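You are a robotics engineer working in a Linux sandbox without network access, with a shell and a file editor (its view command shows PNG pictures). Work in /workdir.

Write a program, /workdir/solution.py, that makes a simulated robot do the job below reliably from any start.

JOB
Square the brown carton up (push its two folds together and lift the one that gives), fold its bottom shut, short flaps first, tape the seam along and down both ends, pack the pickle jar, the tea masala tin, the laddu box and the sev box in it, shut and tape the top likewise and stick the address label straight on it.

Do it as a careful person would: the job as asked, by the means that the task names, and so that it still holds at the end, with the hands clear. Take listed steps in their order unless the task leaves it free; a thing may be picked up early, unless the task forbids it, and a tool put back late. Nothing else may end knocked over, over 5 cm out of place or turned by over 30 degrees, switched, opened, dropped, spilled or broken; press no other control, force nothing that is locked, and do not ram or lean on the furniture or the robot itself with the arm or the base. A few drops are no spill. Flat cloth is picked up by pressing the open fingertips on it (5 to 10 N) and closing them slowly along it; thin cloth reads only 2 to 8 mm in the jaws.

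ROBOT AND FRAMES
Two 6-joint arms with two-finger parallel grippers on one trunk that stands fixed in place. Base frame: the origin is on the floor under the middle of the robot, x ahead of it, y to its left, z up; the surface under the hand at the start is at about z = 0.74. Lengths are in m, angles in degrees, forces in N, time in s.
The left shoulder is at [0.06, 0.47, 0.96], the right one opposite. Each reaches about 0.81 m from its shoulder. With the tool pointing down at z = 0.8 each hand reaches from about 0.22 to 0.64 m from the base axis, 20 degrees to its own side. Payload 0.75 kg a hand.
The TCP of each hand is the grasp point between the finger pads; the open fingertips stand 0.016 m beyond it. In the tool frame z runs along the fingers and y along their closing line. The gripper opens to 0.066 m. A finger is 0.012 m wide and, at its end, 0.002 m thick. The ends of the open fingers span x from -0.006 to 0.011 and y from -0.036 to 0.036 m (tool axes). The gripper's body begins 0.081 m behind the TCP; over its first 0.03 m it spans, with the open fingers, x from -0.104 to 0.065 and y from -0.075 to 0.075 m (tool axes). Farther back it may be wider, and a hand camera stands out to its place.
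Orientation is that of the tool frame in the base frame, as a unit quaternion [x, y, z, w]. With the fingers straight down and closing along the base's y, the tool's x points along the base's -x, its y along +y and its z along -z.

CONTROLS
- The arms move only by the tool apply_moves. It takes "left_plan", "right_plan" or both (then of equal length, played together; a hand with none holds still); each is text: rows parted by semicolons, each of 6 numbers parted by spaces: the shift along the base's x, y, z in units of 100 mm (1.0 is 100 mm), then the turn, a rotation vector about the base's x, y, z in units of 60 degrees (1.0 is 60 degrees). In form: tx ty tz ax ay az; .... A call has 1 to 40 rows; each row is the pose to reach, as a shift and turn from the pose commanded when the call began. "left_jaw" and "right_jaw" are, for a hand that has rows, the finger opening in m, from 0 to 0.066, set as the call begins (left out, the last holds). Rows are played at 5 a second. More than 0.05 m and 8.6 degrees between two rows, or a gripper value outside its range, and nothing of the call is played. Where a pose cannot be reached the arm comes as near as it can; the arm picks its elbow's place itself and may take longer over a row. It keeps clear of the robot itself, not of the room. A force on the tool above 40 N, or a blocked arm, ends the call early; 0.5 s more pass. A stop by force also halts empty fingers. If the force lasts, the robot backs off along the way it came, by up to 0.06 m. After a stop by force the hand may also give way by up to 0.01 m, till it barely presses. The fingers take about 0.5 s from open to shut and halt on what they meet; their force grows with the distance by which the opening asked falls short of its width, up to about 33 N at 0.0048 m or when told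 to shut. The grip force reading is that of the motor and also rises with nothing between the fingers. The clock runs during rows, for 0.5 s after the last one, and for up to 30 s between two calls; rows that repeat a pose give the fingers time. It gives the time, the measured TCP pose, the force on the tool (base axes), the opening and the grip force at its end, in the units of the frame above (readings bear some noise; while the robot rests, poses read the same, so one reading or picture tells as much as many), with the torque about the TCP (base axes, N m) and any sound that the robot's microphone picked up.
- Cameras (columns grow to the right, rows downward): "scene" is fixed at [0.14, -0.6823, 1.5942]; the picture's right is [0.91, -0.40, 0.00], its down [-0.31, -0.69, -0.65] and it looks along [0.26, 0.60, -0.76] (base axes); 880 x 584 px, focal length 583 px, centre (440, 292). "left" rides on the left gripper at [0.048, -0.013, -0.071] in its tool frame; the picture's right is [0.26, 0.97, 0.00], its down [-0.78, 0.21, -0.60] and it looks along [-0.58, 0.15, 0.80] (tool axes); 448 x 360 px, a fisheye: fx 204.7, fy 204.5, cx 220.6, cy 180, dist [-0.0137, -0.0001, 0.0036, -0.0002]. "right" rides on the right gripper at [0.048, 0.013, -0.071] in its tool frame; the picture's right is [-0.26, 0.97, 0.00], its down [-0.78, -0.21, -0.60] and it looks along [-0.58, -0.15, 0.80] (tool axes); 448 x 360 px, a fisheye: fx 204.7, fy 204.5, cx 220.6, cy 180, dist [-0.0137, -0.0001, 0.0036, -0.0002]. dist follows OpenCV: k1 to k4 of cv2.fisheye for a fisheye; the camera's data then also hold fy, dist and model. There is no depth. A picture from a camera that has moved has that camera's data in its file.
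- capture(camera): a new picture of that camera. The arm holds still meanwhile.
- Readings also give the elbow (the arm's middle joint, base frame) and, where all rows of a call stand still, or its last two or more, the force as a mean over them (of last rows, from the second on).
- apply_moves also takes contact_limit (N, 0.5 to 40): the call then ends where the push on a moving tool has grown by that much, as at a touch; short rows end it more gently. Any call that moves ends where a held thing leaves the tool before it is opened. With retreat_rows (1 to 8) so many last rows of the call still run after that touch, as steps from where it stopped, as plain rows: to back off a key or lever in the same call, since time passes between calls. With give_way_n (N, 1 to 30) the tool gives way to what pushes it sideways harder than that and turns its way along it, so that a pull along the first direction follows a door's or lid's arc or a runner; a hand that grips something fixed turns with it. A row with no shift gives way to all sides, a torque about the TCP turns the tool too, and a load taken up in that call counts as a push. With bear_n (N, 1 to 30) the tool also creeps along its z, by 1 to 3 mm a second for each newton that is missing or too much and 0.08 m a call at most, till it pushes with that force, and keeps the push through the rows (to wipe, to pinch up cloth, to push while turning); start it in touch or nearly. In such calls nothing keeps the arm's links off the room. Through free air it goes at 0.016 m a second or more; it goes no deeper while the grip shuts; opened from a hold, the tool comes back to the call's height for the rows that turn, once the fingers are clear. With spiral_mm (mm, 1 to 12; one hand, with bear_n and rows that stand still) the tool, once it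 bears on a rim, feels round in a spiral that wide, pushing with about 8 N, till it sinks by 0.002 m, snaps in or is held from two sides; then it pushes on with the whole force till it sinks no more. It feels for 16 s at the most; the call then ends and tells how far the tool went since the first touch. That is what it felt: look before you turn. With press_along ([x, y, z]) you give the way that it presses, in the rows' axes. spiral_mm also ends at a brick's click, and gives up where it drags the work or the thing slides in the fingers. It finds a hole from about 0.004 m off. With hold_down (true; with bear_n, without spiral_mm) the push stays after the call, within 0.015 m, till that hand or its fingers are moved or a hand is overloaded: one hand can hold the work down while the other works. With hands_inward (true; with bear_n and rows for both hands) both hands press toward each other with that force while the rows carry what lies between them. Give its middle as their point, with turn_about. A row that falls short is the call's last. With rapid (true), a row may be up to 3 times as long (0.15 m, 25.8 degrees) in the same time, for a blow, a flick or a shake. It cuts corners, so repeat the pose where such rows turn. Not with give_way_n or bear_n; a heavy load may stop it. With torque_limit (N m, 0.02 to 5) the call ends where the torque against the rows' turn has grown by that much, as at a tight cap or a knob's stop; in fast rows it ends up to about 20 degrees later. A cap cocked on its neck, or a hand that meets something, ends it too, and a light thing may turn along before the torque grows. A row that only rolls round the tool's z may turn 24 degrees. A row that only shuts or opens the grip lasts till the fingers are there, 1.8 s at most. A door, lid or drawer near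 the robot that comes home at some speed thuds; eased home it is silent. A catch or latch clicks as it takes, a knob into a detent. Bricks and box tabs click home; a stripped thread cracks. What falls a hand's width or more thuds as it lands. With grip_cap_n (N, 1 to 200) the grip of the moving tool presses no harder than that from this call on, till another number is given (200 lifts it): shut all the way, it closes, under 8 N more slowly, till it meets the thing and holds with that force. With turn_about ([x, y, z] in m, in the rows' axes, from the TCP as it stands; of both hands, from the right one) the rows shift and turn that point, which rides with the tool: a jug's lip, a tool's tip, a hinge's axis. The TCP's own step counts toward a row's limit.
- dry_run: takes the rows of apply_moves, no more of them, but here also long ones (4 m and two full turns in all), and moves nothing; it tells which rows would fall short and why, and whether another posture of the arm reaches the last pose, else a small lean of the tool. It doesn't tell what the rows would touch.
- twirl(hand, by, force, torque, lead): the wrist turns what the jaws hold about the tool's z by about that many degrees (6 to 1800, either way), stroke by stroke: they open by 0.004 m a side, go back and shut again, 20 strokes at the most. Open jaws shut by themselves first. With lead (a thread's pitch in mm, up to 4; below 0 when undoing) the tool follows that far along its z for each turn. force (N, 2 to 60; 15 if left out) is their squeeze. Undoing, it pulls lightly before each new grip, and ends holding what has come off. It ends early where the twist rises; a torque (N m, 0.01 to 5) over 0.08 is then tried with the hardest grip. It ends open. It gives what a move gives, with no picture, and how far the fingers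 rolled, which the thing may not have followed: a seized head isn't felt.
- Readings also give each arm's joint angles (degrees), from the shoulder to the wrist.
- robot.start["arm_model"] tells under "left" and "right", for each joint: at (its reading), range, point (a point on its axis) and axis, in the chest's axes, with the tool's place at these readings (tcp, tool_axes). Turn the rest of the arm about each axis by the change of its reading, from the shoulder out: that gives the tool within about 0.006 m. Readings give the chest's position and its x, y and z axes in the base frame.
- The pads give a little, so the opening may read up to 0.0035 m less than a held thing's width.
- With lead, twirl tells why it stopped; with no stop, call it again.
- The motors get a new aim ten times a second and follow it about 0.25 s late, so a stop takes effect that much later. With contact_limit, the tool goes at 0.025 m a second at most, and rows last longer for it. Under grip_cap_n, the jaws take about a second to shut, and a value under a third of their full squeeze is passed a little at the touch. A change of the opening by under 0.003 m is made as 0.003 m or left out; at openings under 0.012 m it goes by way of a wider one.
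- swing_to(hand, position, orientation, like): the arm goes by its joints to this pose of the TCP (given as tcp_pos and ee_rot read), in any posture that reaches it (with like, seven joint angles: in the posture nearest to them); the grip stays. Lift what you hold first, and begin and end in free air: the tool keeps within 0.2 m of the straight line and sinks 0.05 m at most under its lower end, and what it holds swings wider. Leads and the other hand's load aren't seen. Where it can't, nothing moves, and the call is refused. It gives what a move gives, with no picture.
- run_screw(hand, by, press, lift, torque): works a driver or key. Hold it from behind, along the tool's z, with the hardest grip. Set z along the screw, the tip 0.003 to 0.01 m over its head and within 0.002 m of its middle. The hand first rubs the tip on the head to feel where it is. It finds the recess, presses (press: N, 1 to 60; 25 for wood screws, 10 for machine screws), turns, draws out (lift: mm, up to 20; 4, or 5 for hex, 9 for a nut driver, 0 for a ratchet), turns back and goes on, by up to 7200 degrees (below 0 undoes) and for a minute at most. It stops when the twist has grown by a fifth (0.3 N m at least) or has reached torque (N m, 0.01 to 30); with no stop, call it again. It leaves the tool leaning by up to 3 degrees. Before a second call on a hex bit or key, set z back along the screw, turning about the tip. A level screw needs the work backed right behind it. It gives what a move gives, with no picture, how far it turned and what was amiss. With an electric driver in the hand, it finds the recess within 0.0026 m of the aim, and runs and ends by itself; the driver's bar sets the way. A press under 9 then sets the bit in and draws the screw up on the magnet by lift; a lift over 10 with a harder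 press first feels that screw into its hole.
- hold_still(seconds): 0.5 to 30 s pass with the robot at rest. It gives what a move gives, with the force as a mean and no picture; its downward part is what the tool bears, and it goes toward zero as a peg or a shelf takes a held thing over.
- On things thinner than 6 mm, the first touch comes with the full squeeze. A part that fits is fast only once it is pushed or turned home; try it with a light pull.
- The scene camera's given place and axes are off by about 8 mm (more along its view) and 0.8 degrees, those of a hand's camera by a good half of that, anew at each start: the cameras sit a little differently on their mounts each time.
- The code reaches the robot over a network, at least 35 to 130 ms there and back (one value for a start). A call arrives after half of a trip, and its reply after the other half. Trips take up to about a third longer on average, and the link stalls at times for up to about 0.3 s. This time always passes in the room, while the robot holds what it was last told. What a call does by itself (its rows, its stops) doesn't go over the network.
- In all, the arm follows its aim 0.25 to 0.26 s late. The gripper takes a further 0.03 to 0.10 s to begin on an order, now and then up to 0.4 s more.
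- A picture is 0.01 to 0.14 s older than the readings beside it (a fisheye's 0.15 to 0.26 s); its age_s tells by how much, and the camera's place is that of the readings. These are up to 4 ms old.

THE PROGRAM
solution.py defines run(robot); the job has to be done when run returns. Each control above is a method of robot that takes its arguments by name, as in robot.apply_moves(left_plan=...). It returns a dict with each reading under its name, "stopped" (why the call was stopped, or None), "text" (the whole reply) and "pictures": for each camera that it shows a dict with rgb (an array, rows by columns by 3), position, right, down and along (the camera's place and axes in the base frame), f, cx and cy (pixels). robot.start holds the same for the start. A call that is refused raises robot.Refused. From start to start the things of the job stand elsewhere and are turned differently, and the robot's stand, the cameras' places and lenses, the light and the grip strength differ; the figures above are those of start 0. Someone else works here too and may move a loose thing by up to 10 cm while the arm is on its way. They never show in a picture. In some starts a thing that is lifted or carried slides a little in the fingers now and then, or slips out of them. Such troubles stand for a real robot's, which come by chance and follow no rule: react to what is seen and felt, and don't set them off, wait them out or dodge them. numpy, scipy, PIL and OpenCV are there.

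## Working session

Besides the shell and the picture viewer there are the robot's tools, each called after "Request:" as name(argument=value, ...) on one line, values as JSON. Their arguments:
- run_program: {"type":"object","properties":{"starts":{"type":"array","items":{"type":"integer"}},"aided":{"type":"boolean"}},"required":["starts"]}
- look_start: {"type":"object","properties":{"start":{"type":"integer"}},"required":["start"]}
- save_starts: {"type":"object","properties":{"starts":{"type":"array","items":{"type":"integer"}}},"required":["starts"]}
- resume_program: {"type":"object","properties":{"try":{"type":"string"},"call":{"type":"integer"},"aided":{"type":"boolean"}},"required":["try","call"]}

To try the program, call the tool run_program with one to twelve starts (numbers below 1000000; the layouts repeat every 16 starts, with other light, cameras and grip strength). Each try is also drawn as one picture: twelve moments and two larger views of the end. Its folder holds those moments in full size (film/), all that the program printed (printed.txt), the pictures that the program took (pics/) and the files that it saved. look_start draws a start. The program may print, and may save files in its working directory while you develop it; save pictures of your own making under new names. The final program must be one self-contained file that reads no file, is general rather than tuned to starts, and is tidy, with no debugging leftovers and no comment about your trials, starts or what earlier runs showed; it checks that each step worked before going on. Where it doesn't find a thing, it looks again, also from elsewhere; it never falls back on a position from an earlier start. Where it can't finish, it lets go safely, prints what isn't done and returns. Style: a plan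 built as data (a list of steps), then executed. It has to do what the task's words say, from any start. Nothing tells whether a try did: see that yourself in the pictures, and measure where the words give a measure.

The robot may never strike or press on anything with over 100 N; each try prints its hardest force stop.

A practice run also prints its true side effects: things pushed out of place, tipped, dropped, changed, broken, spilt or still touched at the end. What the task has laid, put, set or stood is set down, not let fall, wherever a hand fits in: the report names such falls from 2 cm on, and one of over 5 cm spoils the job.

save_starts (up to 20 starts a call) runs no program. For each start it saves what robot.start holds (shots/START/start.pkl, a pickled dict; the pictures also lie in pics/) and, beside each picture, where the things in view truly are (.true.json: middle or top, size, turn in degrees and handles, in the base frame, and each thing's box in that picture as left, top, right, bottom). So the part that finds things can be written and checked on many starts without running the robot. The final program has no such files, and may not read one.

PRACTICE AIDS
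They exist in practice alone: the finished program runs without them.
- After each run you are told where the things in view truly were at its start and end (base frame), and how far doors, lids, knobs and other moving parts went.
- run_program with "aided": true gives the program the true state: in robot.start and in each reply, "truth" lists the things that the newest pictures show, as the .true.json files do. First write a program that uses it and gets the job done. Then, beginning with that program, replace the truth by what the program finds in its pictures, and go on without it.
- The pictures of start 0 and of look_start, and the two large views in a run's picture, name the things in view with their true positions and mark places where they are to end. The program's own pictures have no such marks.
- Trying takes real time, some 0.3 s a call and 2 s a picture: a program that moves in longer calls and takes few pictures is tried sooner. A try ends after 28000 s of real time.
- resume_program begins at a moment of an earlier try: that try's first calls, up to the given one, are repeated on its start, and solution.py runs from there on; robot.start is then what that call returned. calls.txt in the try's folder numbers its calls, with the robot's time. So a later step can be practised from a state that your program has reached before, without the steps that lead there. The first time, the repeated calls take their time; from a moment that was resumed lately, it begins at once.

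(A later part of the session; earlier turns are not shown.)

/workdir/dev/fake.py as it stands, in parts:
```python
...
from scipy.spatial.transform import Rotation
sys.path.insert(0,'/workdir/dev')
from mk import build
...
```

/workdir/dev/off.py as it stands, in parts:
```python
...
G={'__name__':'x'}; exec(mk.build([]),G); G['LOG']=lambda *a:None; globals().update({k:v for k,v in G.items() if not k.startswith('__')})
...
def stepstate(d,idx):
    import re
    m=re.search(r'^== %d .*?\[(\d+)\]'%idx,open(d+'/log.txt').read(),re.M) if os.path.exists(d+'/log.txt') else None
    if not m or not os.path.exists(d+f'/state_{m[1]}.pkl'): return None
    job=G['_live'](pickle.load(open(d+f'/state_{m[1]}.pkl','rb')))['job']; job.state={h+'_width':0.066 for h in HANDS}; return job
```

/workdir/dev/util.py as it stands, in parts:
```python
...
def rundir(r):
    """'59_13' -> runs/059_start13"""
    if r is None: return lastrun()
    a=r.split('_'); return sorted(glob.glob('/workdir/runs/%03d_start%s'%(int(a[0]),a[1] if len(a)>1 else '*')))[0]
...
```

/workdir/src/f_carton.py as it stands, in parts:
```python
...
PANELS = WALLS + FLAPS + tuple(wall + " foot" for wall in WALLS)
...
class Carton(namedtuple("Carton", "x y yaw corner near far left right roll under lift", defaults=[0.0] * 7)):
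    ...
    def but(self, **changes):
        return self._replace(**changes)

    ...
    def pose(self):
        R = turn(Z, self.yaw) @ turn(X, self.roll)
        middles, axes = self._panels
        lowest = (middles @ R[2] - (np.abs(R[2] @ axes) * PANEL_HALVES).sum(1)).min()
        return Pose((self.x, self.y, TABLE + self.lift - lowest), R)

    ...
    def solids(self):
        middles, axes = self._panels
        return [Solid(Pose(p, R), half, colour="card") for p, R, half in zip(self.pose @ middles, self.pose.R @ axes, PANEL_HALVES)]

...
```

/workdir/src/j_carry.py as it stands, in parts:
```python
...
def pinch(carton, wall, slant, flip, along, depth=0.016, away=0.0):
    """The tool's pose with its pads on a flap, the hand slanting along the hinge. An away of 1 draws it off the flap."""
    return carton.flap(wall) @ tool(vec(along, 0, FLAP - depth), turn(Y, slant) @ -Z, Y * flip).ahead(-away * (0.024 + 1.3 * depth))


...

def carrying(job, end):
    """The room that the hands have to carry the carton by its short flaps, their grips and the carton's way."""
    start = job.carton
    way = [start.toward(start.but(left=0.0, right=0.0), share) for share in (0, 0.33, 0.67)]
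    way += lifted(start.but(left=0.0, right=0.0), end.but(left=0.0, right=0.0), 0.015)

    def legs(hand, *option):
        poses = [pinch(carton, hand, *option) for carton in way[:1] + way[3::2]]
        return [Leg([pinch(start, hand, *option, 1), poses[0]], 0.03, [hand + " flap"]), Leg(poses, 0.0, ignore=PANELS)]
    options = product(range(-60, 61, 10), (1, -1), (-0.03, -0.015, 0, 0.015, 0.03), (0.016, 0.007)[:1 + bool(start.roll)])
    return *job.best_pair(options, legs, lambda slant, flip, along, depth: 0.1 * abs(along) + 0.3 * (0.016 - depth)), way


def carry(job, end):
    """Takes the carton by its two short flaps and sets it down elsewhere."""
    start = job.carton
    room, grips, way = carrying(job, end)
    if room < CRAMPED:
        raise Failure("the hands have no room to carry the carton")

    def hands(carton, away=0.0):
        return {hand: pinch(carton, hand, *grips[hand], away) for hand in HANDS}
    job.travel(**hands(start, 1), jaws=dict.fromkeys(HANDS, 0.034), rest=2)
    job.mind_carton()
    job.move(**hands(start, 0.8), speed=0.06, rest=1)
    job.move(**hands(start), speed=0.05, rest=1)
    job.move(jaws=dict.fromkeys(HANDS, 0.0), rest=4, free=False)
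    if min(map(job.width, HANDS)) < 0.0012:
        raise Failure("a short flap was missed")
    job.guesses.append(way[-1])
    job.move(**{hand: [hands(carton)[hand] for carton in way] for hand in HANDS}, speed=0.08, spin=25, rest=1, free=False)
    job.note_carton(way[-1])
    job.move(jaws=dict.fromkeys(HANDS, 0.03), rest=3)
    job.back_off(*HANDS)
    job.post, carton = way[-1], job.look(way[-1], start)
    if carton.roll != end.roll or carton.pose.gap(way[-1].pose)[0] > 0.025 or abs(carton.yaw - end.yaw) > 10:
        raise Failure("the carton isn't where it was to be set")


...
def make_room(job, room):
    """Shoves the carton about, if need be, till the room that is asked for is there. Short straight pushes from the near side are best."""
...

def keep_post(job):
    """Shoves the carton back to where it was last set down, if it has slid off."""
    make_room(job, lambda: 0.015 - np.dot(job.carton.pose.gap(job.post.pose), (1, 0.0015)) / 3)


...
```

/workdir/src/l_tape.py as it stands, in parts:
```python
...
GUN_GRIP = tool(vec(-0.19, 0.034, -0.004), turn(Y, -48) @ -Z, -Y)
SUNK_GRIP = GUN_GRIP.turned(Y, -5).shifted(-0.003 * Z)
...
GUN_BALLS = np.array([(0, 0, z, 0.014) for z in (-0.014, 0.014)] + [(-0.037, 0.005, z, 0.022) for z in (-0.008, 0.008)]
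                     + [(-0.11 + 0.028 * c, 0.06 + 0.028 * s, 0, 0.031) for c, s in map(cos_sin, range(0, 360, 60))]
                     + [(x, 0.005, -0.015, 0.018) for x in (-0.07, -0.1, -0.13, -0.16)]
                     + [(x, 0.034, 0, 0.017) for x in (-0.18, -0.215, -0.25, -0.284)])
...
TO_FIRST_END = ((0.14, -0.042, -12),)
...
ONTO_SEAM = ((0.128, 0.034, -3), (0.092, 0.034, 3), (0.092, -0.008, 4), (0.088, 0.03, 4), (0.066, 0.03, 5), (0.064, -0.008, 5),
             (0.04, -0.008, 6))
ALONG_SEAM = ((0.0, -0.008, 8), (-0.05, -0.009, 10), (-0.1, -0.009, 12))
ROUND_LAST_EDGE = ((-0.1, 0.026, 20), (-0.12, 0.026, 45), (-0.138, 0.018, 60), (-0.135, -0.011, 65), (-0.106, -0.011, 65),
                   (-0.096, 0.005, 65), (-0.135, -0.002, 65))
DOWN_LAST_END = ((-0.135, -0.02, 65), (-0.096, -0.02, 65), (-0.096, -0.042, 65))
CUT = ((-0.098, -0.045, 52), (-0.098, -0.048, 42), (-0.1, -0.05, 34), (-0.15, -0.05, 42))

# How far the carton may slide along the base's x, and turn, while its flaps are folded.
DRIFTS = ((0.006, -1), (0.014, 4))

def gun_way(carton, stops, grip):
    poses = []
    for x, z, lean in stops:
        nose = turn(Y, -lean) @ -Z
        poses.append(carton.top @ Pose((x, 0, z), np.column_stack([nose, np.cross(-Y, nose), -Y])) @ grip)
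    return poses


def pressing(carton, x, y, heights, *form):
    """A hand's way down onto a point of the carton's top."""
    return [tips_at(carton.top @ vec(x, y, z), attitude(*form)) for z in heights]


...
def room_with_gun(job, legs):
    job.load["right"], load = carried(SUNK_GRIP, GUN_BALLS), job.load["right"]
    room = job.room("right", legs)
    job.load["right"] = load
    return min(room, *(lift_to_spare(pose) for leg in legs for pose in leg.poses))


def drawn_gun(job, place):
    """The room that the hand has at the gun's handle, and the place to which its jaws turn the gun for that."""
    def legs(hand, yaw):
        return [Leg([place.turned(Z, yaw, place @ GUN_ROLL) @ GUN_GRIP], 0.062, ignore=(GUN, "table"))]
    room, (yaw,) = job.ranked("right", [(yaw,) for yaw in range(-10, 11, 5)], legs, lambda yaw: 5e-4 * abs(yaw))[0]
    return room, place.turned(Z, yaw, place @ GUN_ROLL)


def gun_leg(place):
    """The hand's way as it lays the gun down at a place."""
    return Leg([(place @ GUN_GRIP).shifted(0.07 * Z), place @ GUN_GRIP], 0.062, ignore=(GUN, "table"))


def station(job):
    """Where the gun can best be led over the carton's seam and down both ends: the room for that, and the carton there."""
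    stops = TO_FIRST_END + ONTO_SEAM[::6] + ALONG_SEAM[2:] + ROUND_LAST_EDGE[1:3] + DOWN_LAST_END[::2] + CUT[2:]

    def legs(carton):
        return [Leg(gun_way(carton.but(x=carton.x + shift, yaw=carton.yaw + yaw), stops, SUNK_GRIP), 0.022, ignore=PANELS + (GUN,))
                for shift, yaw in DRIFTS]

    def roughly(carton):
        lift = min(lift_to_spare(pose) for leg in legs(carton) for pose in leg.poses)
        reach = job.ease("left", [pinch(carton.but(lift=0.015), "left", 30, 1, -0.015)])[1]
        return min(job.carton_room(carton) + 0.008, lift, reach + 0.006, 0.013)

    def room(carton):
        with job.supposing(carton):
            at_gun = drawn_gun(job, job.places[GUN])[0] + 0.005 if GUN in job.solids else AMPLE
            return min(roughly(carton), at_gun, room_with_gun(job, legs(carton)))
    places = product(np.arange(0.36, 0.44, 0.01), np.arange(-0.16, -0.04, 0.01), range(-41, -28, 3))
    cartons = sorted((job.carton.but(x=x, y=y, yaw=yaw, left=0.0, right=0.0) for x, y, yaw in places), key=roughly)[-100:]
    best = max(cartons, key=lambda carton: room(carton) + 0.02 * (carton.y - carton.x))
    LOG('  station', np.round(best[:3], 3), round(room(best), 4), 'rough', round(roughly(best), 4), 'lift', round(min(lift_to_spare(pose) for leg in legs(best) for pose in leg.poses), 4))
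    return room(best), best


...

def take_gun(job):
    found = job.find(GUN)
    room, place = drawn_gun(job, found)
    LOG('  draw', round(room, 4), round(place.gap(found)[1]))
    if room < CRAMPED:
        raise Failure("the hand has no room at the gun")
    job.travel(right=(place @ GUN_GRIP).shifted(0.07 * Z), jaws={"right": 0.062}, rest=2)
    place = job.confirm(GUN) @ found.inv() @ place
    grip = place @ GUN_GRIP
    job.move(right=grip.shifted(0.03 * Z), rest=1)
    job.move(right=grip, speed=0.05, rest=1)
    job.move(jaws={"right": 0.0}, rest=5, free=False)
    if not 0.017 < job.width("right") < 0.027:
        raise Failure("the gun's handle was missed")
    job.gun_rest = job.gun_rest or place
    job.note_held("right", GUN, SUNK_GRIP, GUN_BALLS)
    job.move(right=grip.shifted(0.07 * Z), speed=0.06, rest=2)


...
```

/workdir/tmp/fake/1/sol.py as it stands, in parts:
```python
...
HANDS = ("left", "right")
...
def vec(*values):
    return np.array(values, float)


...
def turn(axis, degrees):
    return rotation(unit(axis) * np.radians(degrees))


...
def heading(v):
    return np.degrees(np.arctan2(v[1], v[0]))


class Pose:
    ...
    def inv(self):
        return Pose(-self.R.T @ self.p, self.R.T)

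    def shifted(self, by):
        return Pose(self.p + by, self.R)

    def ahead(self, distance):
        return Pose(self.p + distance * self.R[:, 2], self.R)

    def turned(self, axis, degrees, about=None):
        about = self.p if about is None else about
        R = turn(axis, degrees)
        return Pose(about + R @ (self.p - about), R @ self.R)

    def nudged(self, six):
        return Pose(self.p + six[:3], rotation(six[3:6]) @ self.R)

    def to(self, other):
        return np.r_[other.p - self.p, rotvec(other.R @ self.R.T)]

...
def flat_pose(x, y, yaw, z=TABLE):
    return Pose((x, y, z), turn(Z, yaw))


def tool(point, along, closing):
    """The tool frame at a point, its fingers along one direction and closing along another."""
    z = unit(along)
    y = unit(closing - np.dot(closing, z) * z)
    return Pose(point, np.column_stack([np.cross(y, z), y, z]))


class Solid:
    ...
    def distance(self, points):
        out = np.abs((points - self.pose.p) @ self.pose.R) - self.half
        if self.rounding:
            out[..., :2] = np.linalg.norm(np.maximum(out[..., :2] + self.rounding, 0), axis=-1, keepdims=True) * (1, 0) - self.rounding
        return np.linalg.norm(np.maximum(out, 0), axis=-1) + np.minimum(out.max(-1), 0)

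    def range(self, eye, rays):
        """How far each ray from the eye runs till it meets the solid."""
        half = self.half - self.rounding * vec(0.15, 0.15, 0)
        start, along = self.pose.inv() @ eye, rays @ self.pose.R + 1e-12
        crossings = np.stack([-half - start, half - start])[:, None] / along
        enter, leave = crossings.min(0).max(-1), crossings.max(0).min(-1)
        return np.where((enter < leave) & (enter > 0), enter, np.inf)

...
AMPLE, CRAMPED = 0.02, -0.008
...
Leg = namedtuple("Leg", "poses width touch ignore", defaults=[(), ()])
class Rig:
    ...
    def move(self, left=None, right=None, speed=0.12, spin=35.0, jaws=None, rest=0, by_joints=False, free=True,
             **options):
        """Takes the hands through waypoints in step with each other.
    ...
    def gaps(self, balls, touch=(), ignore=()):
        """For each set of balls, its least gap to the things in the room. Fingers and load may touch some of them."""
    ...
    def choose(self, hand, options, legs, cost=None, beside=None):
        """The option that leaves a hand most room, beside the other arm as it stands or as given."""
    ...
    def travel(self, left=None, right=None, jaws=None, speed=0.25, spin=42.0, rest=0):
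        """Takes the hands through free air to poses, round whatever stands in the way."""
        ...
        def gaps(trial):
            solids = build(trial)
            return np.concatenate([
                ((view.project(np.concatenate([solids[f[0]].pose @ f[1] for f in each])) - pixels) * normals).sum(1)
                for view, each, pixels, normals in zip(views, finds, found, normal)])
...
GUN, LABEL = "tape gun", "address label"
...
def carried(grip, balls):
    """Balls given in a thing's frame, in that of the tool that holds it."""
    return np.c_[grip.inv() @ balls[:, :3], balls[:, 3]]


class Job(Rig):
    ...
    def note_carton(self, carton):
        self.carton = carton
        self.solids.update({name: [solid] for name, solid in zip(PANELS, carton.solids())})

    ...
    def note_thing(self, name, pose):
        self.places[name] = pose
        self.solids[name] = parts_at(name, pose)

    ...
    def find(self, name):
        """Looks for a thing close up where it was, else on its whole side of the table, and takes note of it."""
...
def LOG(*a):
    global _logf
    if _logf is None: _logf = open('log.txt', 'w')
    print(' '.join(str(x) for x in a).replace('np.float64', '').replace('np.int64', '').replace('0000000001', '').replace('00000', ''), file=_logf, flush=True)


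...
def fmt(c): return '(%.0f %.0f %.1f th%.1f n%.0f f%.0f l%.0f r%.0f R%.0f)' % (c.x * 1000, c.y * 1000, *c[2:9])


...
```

```bash
cd /workdir; for r in 083_start11 083_start14 084_start45; do echo "-- $r"; cat runs/$r/printed.txt | cut -c1-300 | head; grep -E 'heard' runs/$r/log.txt | cut -c1-160; done; cat /tmp/t2.log; ls -la /tmp/out.pkl
```

```text
-- 083_start11
  [173] heard rip, rip
  [174] heard rip, rip
  [178] heard rip, rip, rip
  [179] heard rip, rip
  [180] heard rip
  [181] heard snap
  [440] heard rip, rip
  [441] heard rip, rip
  [445] heard rip, rip, rip
  [446] heard rip
  [447] heard rip
  [448] heard snap, rip, snap
-- 083_start14
  [182] heard rip, rip
  [183] heard rip, rip
  [187] heard rip, rip, rip
  [188] heard rip
  [189] heard rip
  [190] heard snap
  [422] heard rip, rip
  [423] heard rip, rip
  [427] heard rip, rip, rip
  [428] heard rip
  [429] heard rip
  [430] heard snap, rip, snap
-- 084_start45
Stopped, as the hand has no room at the gun. Not done: tape the bottom; tip the carton over; stand it on its bottom; spread the short flaps; spread the long flaps; pack the pickle jar; pack the tea masala tin; pack the laddu box; pack the sev box; see that all is packed; raise the long flaps; raise 
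```

```bash
cd /workdir; cat src/g_things.py; cat src/b_arm.py
```

```text
# ---------------------------------------------------------------- the other things

JAR, TIN, LADDU, SEV = GOODS = ("pickle jar", "tea masala tin", "laddu box", "sev box")
GUN, LABEL = "tape gun", "address label"
TRAY = TABLE + 0.004
LABEL_SIZE = vec(0.114, 0.076, 0.0006)

# The hand that looks after a thing, the height of its frame at rest, the turns it may have and its parts from the bottom up.
Thing = namedtuple("Thing", "hand level yaws parts")
THINGS = {
    JAR: Thing("left", TRAY + 0.036, [0], [drum((0, 0, 0), 0.026, 0.072), drum((0, 0, 0.029), 0.0225, 0.014, "red")]),
    TIN: Thing("left", TRAY + 0.035, [0], [drum((0, 0, 0), 0.028, 0.07), drum((0, 0, 0.03), 0.028, 0.01, "green")]),
    LADDU: Thing("left", TRAY + 0.02, [0, 60, 120], [block((0, 0, 0), (0.05, 0.085, 0.04), "pink")]),
    SEV: Thing("left", TRAY + 0.0225, [0, 60, 120], [block((0, 0, 0), (0.045, 0.08, 0.045), "blue")]),
    GUN: Thing("right", TABLE + 0.029, [-30, -10, 10, 30], [
        block((-0.02, 0.008, 0), (0.066, 0.042, 0.052)), block((-0.11, 0.04, -0.027), (0.16, 0.06, 0.004)),
        Solid(Pose((-0.235, 0.034, -0.001), turn(Y, 90)), (0.014, 0.011, 0.065), 0.006, "red"),
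        drum((-0.11, 0.0605, 0), 0.052, 0.048, "orange"), drum((-0.11, 0.0605, 0.0235), 0.0365, 0.002, "red")]),
    LABEL: Thing("right", TABLE + 0.075, [-30, -10, 10, 30], [
        block((-0.03, 0, -0.004), (0.008, 0.1, 0.006)), block((0.0275, 0, -0.038), (0.107, 0.117, 0.074), "slate"),
        block((0, 0, 0), LABEL_SIZE, "white")]),
}
ZONES = {"left": (vec(0.46, 0.33), (0.2, 0.26)), "right": (vec(0.44, -0.38), (0.24, 0.26))}


def parts_at(name, pose):
    return [part.placed(pose) for part in THINGS[name].parts]


def focus(name):
    """The middle of the parts by which a thing is known, in its own frame."""
    return np.mean([part.pose.p for part in THINGS[name].parts if part.colour], axis=0)


def find_thing(views, name, near=None, reach=0.12):
    """Where a thing rests, within reach of a pose or anywhere on its side of the table, and how well it fits there."""
    thing = THINGS[name]
    middle, half = (near @ focus(name), (reach, reach)) if near else ZONES[thing.hand]

    def pose(x, y, yaw, z=thing.level):
        return flat_pose(x, y, yaw, z) @ Pose(focus(name) * (-1, -1, 0))

    def score(values):
        return overlap(views, parts_at(name, pose(*values))) if (np.abs(values[:2] - middle[:2]) < np.add(half, 0.06)).all() else -np.inf
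    grid = product(*(middle[i] + np.arange(-half[i], half[i] + 0.001, 0.02) for i in (0, 1)),
                   thing.yaws if reach else [heading(near.R[:, 0])])
    rough = max((climb(score, start, (0.015, 0.015, 15)) for start in sorted(grid, key=score)[-4:]), key=lambda c: c[1])[0]
    values, quality = fit_edges(views, lambda values: parts_at(name, pose(*values)), (*rough, thing.level), vec(0.01, 0.01, 10, 0.003))
    return pose(*values[:3], np.clip(values[3], thing.level - 0.007, thing.level + 0.005)), quality


def find_held(view, name, expected, pivot, spread):
    """The pose of a thing in the hand, given how far it may have shifted in its own axes and turned about a point of it."""
    def pose(values):
        return expected @ Pose(pivot).nudged(values) @ Pose(-pivot)
    rough = climb(lambda values: overlap([view], parts_at(name, pose(values))) - 3 * np.sum((values / spread) ** 2),
                  np.zeros(6), spread)[0]
    values, quality = fit_edges([view], lambda values: parts_at(name, pose(values)), rough, spread)
    return pose(values), quality


def find_table_edge(views):
    """A point of the table's front edge and the direction from it across the table."""
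    edge = []
    for view in views:
        table, points = from_above(view, view.colours["table"] * (1 - view.hidden), TABLE, (0.29, 0.0), (0.13, 0.4), 0.004)
        seen = from_above(view, 1.0 - view.hidden, TABLE, (0.29, 0.0), (0.13, 0.4), 0.004)[0] > 0.99
        for column, shown, line in zip(table.T > 0.5, seen.T, points.swapaxes(0, 1)):
            first = int(np.argmax(np.convolve(column, np.ones(5), "valid") == 5))
            if first > 3 and shown[first - 4:first].all():
                edge.append(line[first])
    if len(edge) < 20:
        return None
    edge = np.array(edge)
    lines = [Pose(point, turn(Z, yaw)) for point in edge[::4] for yaw in np.arange(-20, 20.1, 2)]
    return max(lines, key=lambda line: (np.abs((edge - line.p) @ line.R[:, 0]) < 0.005).sum())


def find_table_top(views):
    """The outline of as much of the table's right side as the pictures show."""
    layers = [from_above(view, view.colours["table"] * (1 - view.hidden), TABLE, (0.55, -0.45), (0.37, 0.35), 0.005) for view in views]
    patches = ndimage.label(ndimage.binary_opening(np.max([layer for layer, _ in layers], 0) > 0.3, iterations=2))[0]
    largest = patches == 1 + np.bincount(patches.ravel(), minlength=2)[1:].argmax()
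    return cv2.convexHull(layers[0][1][largest][:, :2].astype(np.float32))


# ---------------------------------------------------------------- arms

UPPER_ARM, FOREARM, HAND_LENGTH = vec(0.05955, 0, 0.3), 0.3, 0.1997
JOINT_RANGE = np.array([[-175, 175], [-104, 70], [2, 178], [-175, 175], [-105, 126], [-175, 175]], float)
TOOL_AXES = np.column_stack([-Z, Y, X])
SIDE = {"left": 1.0, "right": -1.0}
HAND_CORNERS = np.array([(x, y, z) for x in (-0.104, 0.065) for y in (-0.075, 0.075) for z in (-0.081, -0.16)]
                        + [(0, -0.036, 0.016), (0, 0.036, 0.016)])


def other(hand):
    return HANDS[1 - HANDS.index(hand)]


def shoulder(hand):
    return vec(0.06, 0.47 * SIDE[hand], 0.96)


def chain(hand, q):
    """The points and axes of the six joints, and the tool's pose, at joint angles q."""
    s = -SIDE[hand]
    R = turn(Z, s * q[0])
    axes = [s * Z, R[:, 1], R[:, 1]]
    R = R @ turn(Y, q[1])
    elbow = shoulder(hand) + R @ UPPER_ARM
    R = R @ turn(Y, q[2] - 90)
    wrist = elbow + FOREARM * R[:, 0]
    axes.append(s * R[:, 0])
    R = R @ turn(X, s * q[3])
    axes.append(R[:, 1])
    R = R @ turn(Y, q[4]) @ turn(X, s * q[5])
    axes.append(s * R[:, 0])
    points = np.array([shoulder(hand)] * 2 + [elbow] + [wrist] * 3)
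    return points, np.array(axes), Pose(wrist + HAND_LENGTH * R[:, 0], R @ TOOL_AXES)


def joints_for(hand, pose):
    """Joint angles for a tool pose, with the wrist bent forward, and the reach to spare."""
    s = -SIDE[hand]
    d = pose.p - HAND_LENGTH * pose.R[:, 2] - shoulder(hand)
    upper = np.linalg.norm(UPPER_ARM)
    spare = upper + FOREARM - np.linalg.norm(d)
    span = min(np.linalg.norm(d), upper + FOREARM - 1e-6)
    lean = np.degrees(np.arctan2(UPPER_ARM[0], UPPER_ARM[2]))
    rise = np.degrees(np.arctan2(d[2], np.hypot(d[0], d[1])))
    at_shoulder = np.degrees(np.arccos((upper ** 2 + span ** 2 - FOREARM ** 2) / (2 * upper * span)))
    at_elbow = np.degrees(np.arccos((upper ** 2 + FOREARM ** 2 - span ** 2) / (2 * upper * FOREARM)))
    arm = [s * heading(d), 90 - rise - at_shoulder - lean, 180 - at_elbow + lean]
    W = (turn(Z, heading(d)) @ turn(Y, arm[1] + arm[2] - 90)).T @ pose.R @ TOOL_AXES.T
    roll, twist = np.degrees(np.arctan2(W[1, 0], -W[2, 0])), np.degrees(np.arctan2(W[0, 1], W[0, 2]))
    bend = np.degrees(np.arccos(np.clip(W[0, 0], -1, 1)))
    return vec(*arm, s * roll, bend, s * twist), spare


def jacobian(hand, q, point=None):
    """How a point of the tool shifts and turns per degree of each joint."""
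    points, axes, pose = chain(hand, q)
    return np.radians(np.c_[np.cross(axes, (pose.p if point is None else point) - points), axes].T)


class ArmErrors:
    """What lies between an arm's readings and the truth: the joints' zeros and the camera's seat."""

    SPREAD = np.r_[1.5, 0.4, 0.6, 3.0, 3.0, 4.0, [0.004] * 3, [0.008] * 3]

    def __init__(self, hand, values=None):
        self.hand = hand
        self.values = np.zeros(12) if values is None else values

    def true_pose(self, read, q):
        return chain(self.hand, q + self.values[:6])[2] @ chain(self.hand, q)[2].inv() @ read

    def read_pose(self, pose, q):
        return chain(self.hand, q - self.values[:6])[2] @ chain(self.hand, q)[2].inv() @ pose

    def true_camera(self, read, q):
        nominal = chain(self.hand, q)[2]
        return chain(self.hand, q + self.values[:6])[2] @ (nominal.inv() @ read).nudged(self.values[6:])


# ---------------------------------------------------------------- room to move

FINGER_BALLS = [(0.002, 0.001, 0.012, 0.005)] + [
    (side * x, y, z, radius) for side in (-1, 1) for x, y, z, radius in
    ((0.005, 0.004, 0.0, 0.006), (0.01, 0.007, -0.017, 0.009), (0.016, 0.011, -0.04, 0.012), (0.014, 0.012, -0.063, 0.014))]
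BODY_BALLS = ([(x, y, -0.098, 0.018) for x in (-0.012, 0.012) for y in (-0.058, -0.03, 0, 0.03, 0.058)]
              + [(0, y, -0.087, 0.011) for y in (-0.069, 0.069)]
              + [(0, 0, -0.125, 0.035), (0, 0, -0.16, 0.037), (0, 0, -0.2, 0.044)] + [(-0.045, 0, -0.125, 0.02)]
              + [(-0.081, y, z, 0.023) for y in (-0.008, 0.008) for z in (-0.104, -0.135)])
BEHIND_FINGERS = len(BODY_BALLS) + 11


def hand_balls(hand, width):
    """Balls (x, y, z and radius, in the tool's frame) that cover a hand; those of the fingers come first."""
    fingers = [(x, side * (y + width / 2), z, radius) for side in (-1, 1) for x, y, z, radius in FINGER_BALLS]
    return np.array(fingers + BODY_BALLS + [(0.05, -0.013 * SIDE[hand], z, 0.017) for z in (-0.083, -0.1)])


def arm_balls(hand, q, on_tool):
    points, _, pose = chain(hand, q)
    links = [(*(points[0] + t * (points[2] - points[0])), 0.045) for t in (0.6, 0.8, 1.0)]
    links += [(*(points[2] + t * (points[3] - points[2])), 0.036) for t in np.arange(1, 7) / 7]
    return np.r_[np.c_[pose @ on_tool[:, :3], on_tool[:, 3]], links]


def apart(a, b):
    """The least gap between two sets of balls, or between each pair of two series of sets."""
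    gaps = np.linalg.norm(a[..., :, None, :3] - b[..., None, :, :3], axis=-1) - a[..., :, None, 3] - b[..., None, :, 3]
    return gaps.min((-1, -2))
```

```bash
cd /workdir; cat > /tmp/e.py <<'E'
import sys; sys.path.insert(0,'/workdir/dev'); from ed import sub
sub('j_carry.py','''def keep_post(job):
    """Shoves the carton back to where it was last set down, if it has slid off."""
    make_room(job, lambda: 0.015 - np.dot(job.carton.pose.gap(job.post.pose), (1, 0.0015)) / 3)
''','''def keep_post(job, room=lambda: AMPLE):
    """Shoves the carton back toward where it was last set down, if it has slid off or the room asked for is lacking."""
    make_room(job, lambda: min(room(), 0.015 - np.dot(job.carton.pose.gap(job.post.pose), (1, 0.0015)) / 3))
''')
sub('j_carry.py','''        return [Leg([pinch(start, hand, *option, 1), poses[0]], 0.03, [hand + " flap"]), Leg(poses, 0.0, ignore=PANELS)]''',
'''        return [Leg([pinch(start, hand, *option, 1), poses[0]], gape(job), [hand + " flap"]), Leg(poses, 0.0, ignore=PANELS)]''')
sub('j_carry.py','''def carrying(job, end):''','''def gape(job):
    """How wide the jaws come at a flap: wider on every other attempt, in case it stands otherwise than it seems to."""
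    return 0.032 + 0.022 * (job.attempt % 2)


def carrying(job, end):''')
sub('j_carry.py','jaws=dict.fromkeys(HANDS, 0.034), rest=2)','jaws=dict.fromkeys(HANDS, gape(job)), rest=2)')
sub('l_tape.py','''
# How far the carton may slide''','''FARTHEST_STOPS = TO_FIRST_END + ONTO_SEAM[::6] + ALONG_SEAM[2:] + ROUND_LAST_EDGE[1:3] + DOWN_LAST_END[::2] + CUT[2:]

# How far the carton may slide''')
sub('l_tape.py','''def pressing(carton''','''def taping_leg(carton):
    return Leg(gun_way(carton, FARTHEST_STOPS, SUNK_GRIP), 0.022, ignore=PANELS + (GUN,))


def pressing(carton''')
sub('l_tape.py','''    stops = TO_FIRST_END + ONTO_SEAM[::6] + ALONG_SEAM[2:] + ROUND_LAST_EDGE[1:3] + DOWN_LAST_END[::2] + CUT[2:]

    def legs(carton):
        return [Leg(gun_way(carton.but(x=carton.x + shift, yaw=carton.yaw + yaw), stops, SUNK_GRIP), 0.022, ignore=PANELS + (GUN,))
                for shift, yaw in DRIFTS]
''','''    def legs(carton):
        return [taping_leg(carton.but(x=carton.x + shift, yaw=carton.yaw + yaw)) for shift, yaw in DRIFTS]
''')
sub('l_tape.py','''    keep_post(job)
    carton = job.carton
    shut''','''    def room():
        leg = taping_leg(job.carton)
        return min(room_with_gun(job, [leg]) + 0.006, min(map(lift_to_spare, leg.poses)) - 0.003 * min(job.attempt, 2))
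    keep_post(job, room)
    carton = job.carton
    shut''')
sub('l_tape.py','''def take_gun(job):
    found = job.find(GUN)
    room, place = drawn_gun(job, found)
''','''def drag_gun(job):
    """Drags the gun, by whatever grip of its handle there is room for, to where the hand has room for the usual one."""
    start = job.places[GUN]

    def way(end):
        return [start.nudged(share * start.to(end)) for share in np.linspace(0, 1, 5)]

    def worth(end):
        gap = job.gaps(np.array([carried(place.inv(), GUN_BALLS) for place in way(end)]), ignore=(GUN, "table"))
        room = min(gap[-1], gap.min() - min(gap[0], 0) + 0.008, job.room("right", [gun_leg(end)]), 0.012)
        return room - np.dot(start.gap(end), (0.03, 5e-5)) - 0.02 * end.gap(job.gun_rest or start)[0]
    places = product(np.arange(-0.06, 0.151, 0.03), np.arange(-0.12, 0.061, 0.03), range(-30, 31, 15))
    places = way(max((flat_pose(start.p[0] + x, start.p[1] + y, yaw, start.p[2]) for x, y, yaw in places), key=worth))

    def legs(hand, along, tilt, flip):
        grips = [place @ tool(vec(along, *GUN_GRIP.p[1:]), turn(Y, -tilt) @ -Z, Y * flip) for place in places]
        return [Leg([grips[0].ahead(-0.055), *grips, grips[-1].ahead(-0.055)], 0.055, ignore=(GUN, "table"))]
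    grips = legs("right", *job.choose("right", product((-0.205, -0.235), range(-20, 41, 10), (1, -1)), legs))[0].poses
    LOG('  drag', start.p.round(3), round(heading(start.R[:, 0])), places[-1].p.round(3), round(heading(places[-1].R[:, 0])))
    job.travel(right=grips[0], jaws={"right": 0.055}, rest=2)
    job.move(right=grips[1], speed=0.05, rest=1)
    job.move(jaws={"right": 0.0}, rest=5, free=False)
    job.move(right=grips[2:-1], speed=0.05, spin=20, rest=1, free=False)
    job.move(jaws={"right": 0.055}, rest=3)
    job.note_thing(GUN, places[-1])
    job.move(right=grips[-1], speed=0.08)


def take_gun(job):
    if drawn_gun(job, job.find(GUN))[0] < CRAMPED:
        drag_gun(job)
        job.find(GUN)
    found = job.places[GUN]
    room, place = drawn_gun(job, found)
''')
E
python3 /tmp/e.py; cd dev; cat > /tmp/t.py <<'E'
from off import *
import time
G['LOG']=print
class Stop(Exception): pass
d=rundir('84_38'); job=stepstate(d,8)
def fake_shove(job,way,hand,legs): print('   shove by',hand,fmt(way[-1])); job.note_carton(way[-1])
G['shove']=fake_shove
def room():
    leg = taping_leg(job.carton)
    return min(room_with_gun(job, [leg]) + 0.006, min(map(lift_to_spare, leg.poses)) - 0.003 * min(job.attempt, 2))
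for run,n in (('84_38',8),('83_14',8),('83_14',24)):
  for att in (0,2):
    job=stepstate(rundir(run),n); job.attempt=att; t0=time.time(); keep_post(job,room); print(run,att,fmt(job.carton),round(room(),4),round(time.time()-t0,1))
for run in ('84_45','84_38','83_14','84_32','83_5'):
  for dx,dy,dyaw in ((-0.076,-0.012,15),(-0.12,0.0,25),(-0.15,0.05,0),(-0.05,0.05,-20)):
    job=stepstate(rundir(run),8); P=job.places[GUN]; job.gun_rest=P
    job.note_thing(GUN,P.shifted(vec(dx,dy,0)).turned(Z,dyaw))
    r=drawn_gun(job,job.places[GUN])[0]
    gap=job.gaps(carried(job.places[GUN].inv(),GUN_BALLS)[None],ignore=(GUN,'table'))[0]
    if r>CRAMPED or gap<0: print(run,dx,'room %.3f gap %.3f'%(r,gap)); continue
    job.travel=job.move=lambda *a,**k:None
    t0=time.time()
    try: drag_gun(job); print('     ',run,dx,'was %.3f now %.3f'%(r,drawn_gun(job,job.places[GUN])[0]),round(time.time()-t0,1))
    except Failure as e: print('     ',run,dx,e)
E
PYTHONPATH=/workdir/dev:$PYTHONPATH python3 /tmp/t.py 2>&1 | cut -c1-190
```

```text
  shove left (415 -150 -32.4 th92.0 n51 f51 l84 r87 R0) (405 -167 -32.4 th92.0 n51 f51 l84 r87 R0) -0.0043 -0.0004
   shove by left (405 -167 -32.4 th92.0 n51 f51 l84 r87 R0)
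84_38 0 (405 -167 -32.4 th92.0 n51 f51 l84 r87 R0) 0.0042 0.3
  shove left (415 -150 -32.4 th92.0 n51 f51 l84 r87 R0) (397 -180 -32.4 th92.0 n51 f51 l84 r87 R0) -0.0103 -0.003
   shove by left (397 -180 -32.4 th92.0 n51 f51 l84 r87 R0)
84_38 2 (397 -180 -32.4 th92.0 n51 f51 l84 r87 R0) 0.0045 0.7
  shove right (414 -147 -35.1 th86.4 n51 f54 l87 r87 R0) (398 -135 -35.1 th86.4 n51 f54 l87 r87 R0) 0.0024 0.0031
   shove by right (398 -135 -35.1 th86.4 n51 f54 l87 r87 R0)
83_14 0 (398 -135 -35.1 th86.4 n51 f54 l87 r87 R0) 0.0095 0.4
  shove left (414 -147 -35.1 th86.4 n51 f54 l87 r87 R0) (403 -163 -35.1 th86.4 n51 f54 l87 r87 R0) -0.0036 0.0007
   shove by left (403 -163 -35.1 th86.4 n51 f54 l87 r87 R0)
83_14 2 (403 -163 -35.1 th86.4 n51 f54 l87 r87 R0) 0.0053 0.4
83_14 0 (398 -158 -41.8 th89.0 n51 f48 l87 r87 R0) 0.0109 0.0
83_14 2 (398 -158 -41.8 th89.0 n51 f48 l87 r87 R0) 0.0049 0.0
84_45 -0.076 room -0.050 gap -0.016
84_45 -0.12 room -0.066 gap -0.025
84_45 -0.15 room -0.083 gap -0.059
84_45 -0.05 room -0.013 gap -0.026
84_38 -0.076 room 0.019 gap -0.008
84_38 -0.12 room 0.019 gap -0.006
84_38 -0.15 room -0.003 gap -0.064
84_38 -0.05 room -0.037 gap -0.050
83_14 -0.076 room 0.018 gap 0.070
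83_14 -0.12 room 0.018 gap 0.034
83_14 -0.15 room -0.043 gap -0.051
83_14 -0.05 room -0.023 gap -0.023
84_32 -0.076 room -0.003 gap -0.004
84_32 -0.12 room 0.004 gap -0.001
84_32 -0.15 room -0.061 gap -0.024
84_32 -0.05 room -0.021 gap -0.031
  choose drag_gun right 0.0166 (-0.235, -10, 1) 
  drag [ 0.511 -0.363  0.769] 9 [ 0.571 -0.363  0.769] 0
      83_5 -0.076 was -0.034 now 0.017 0.7
83_5 -0.12 room -0.059 gap -0.004
83_5 -0.15 room -0.081 gap -0.035
83_5 -0.05 room -0.034 gap -0.028
```

```bash
cd /workdir/dev; sed -i 's/if r>CRAMPED or gap<0:/if r>CRAMPED or gap<-0.03:/; s/^for run,n in ((.*/for run,n in ():/' /tmp/t.py; cat >> /tmp/t.py <<'E'
job=stepstate(rundir('84_45'),8); P=flat_pose(0.487,-0.42,11,job.places[GUN].p[2]); b=carried(P.inv(),GUN_BALLS)
print(sorted((round(float((s.distance(b[:,:3])-b[:,3]).min()),3),n) for n,ss in job.solids.items() for s in ss)[:8], job.edge.p)
E
PYTHONPATH=/workdir/dev:$PYTHONPATH python3 /tmp/t.py 2>&1 | cut -c1-250; ls /tmp/out.pkl
```

```text
  choose drag_gun right 0.0173 (-0.235, -10, 1) 
  drag [ 0.488 -0.417  0.771] 11 [ 0.548 -0.417  0.771] -15
      84_45 -0.076 was -0.050 now 0.018 0.6
  choose drag_gun right 0.0114 (-0.205, -10, 1) 
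  drag [ 0.444 -0.405  0.771] 21 [ 0.564 -0.405  0.771] 0
      84_45 -0.12 was -0.066 now 0.017 0.7
84_45 -0.15 room -0.083 gap -0.059
  choose drag_gun right -0.0179 (-0.205, -20, 1) <-17 L0@0 ball26 near flap>
      84_45 -0.05 the right hand has no room
84_38 -0.076 room 0.019 gap -0.008
84_38 -0.12 room 0.019 gap -0.006
84_38 -0.15 room -0.003 gap -0.064
84_38 -0.05 room -0.037 gap -0.050
83_14 -0.076 room 0.018 gap 0.070
83_14 -0.12 room 0.018 gap 0.034
83_14 -0.15 room -0.043 gap -0.051
  choose drag_gun right 0.0194 (-0.205, 0, 1) 
  drag [ 0.736 -0.324  0.772] 10 [ 0.796 -0.354  0.772] 30
      83_14 -0.05 was -0.023 now 0.015 0.7
84_32 -0.076 room -0.003 gap -0.004
84_32 -0.12 room 0.004 gap -0.001
  choose drag_gun right 0.0193 (-0.235, -10, 1) 
  drag [ 0.483 -0.326  0.768] 1 [ 0.573 -0.416  0.768] 0
      84_32 -0.15 was -0.061 now 0.017 0.8
84_32 -0.05 room -0.021 gap -0.031
  choose drag_gun right 0.0166 (-0.235, -10, 1) 
  drag [ 0.511 -0.363  0.769] 9 [ 0.571 -0.363  0.769] 0
      83_5 -0.076 was -0.034 now 0.017 0.9
  choose drag_gun right 0.003 (-0.235, -10, 1) <3 L0@6 ball22 near>
  drag [ 0.467 -0.351  0.769] 19 [ 0.587 -0.351  0.769] 0
      83_5 -0.12 was -0.059 now 0.016 0.7
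83_5 -0.15 room -0.081 gap -0.035
  choose drag_gun right -0.034 (-0.205, -10, 1) <-33 L0@2 ball31 near flap>
      83_5 -0.05 the right hand has no room
[(-0.037, 'tape gun'), (-0.019, 'address label'), (-0.009, 'tape gun'), (-0.006, 'tape gun'), (-0.002, 'table'), (0.01, 'tape gun'), (0.01, 'trunk'), (0.013, 'tape gun')] [ 0.204 -0.12   0.74 ]ls: cannot access '/tmp/out.pkl': No such file or directory
```

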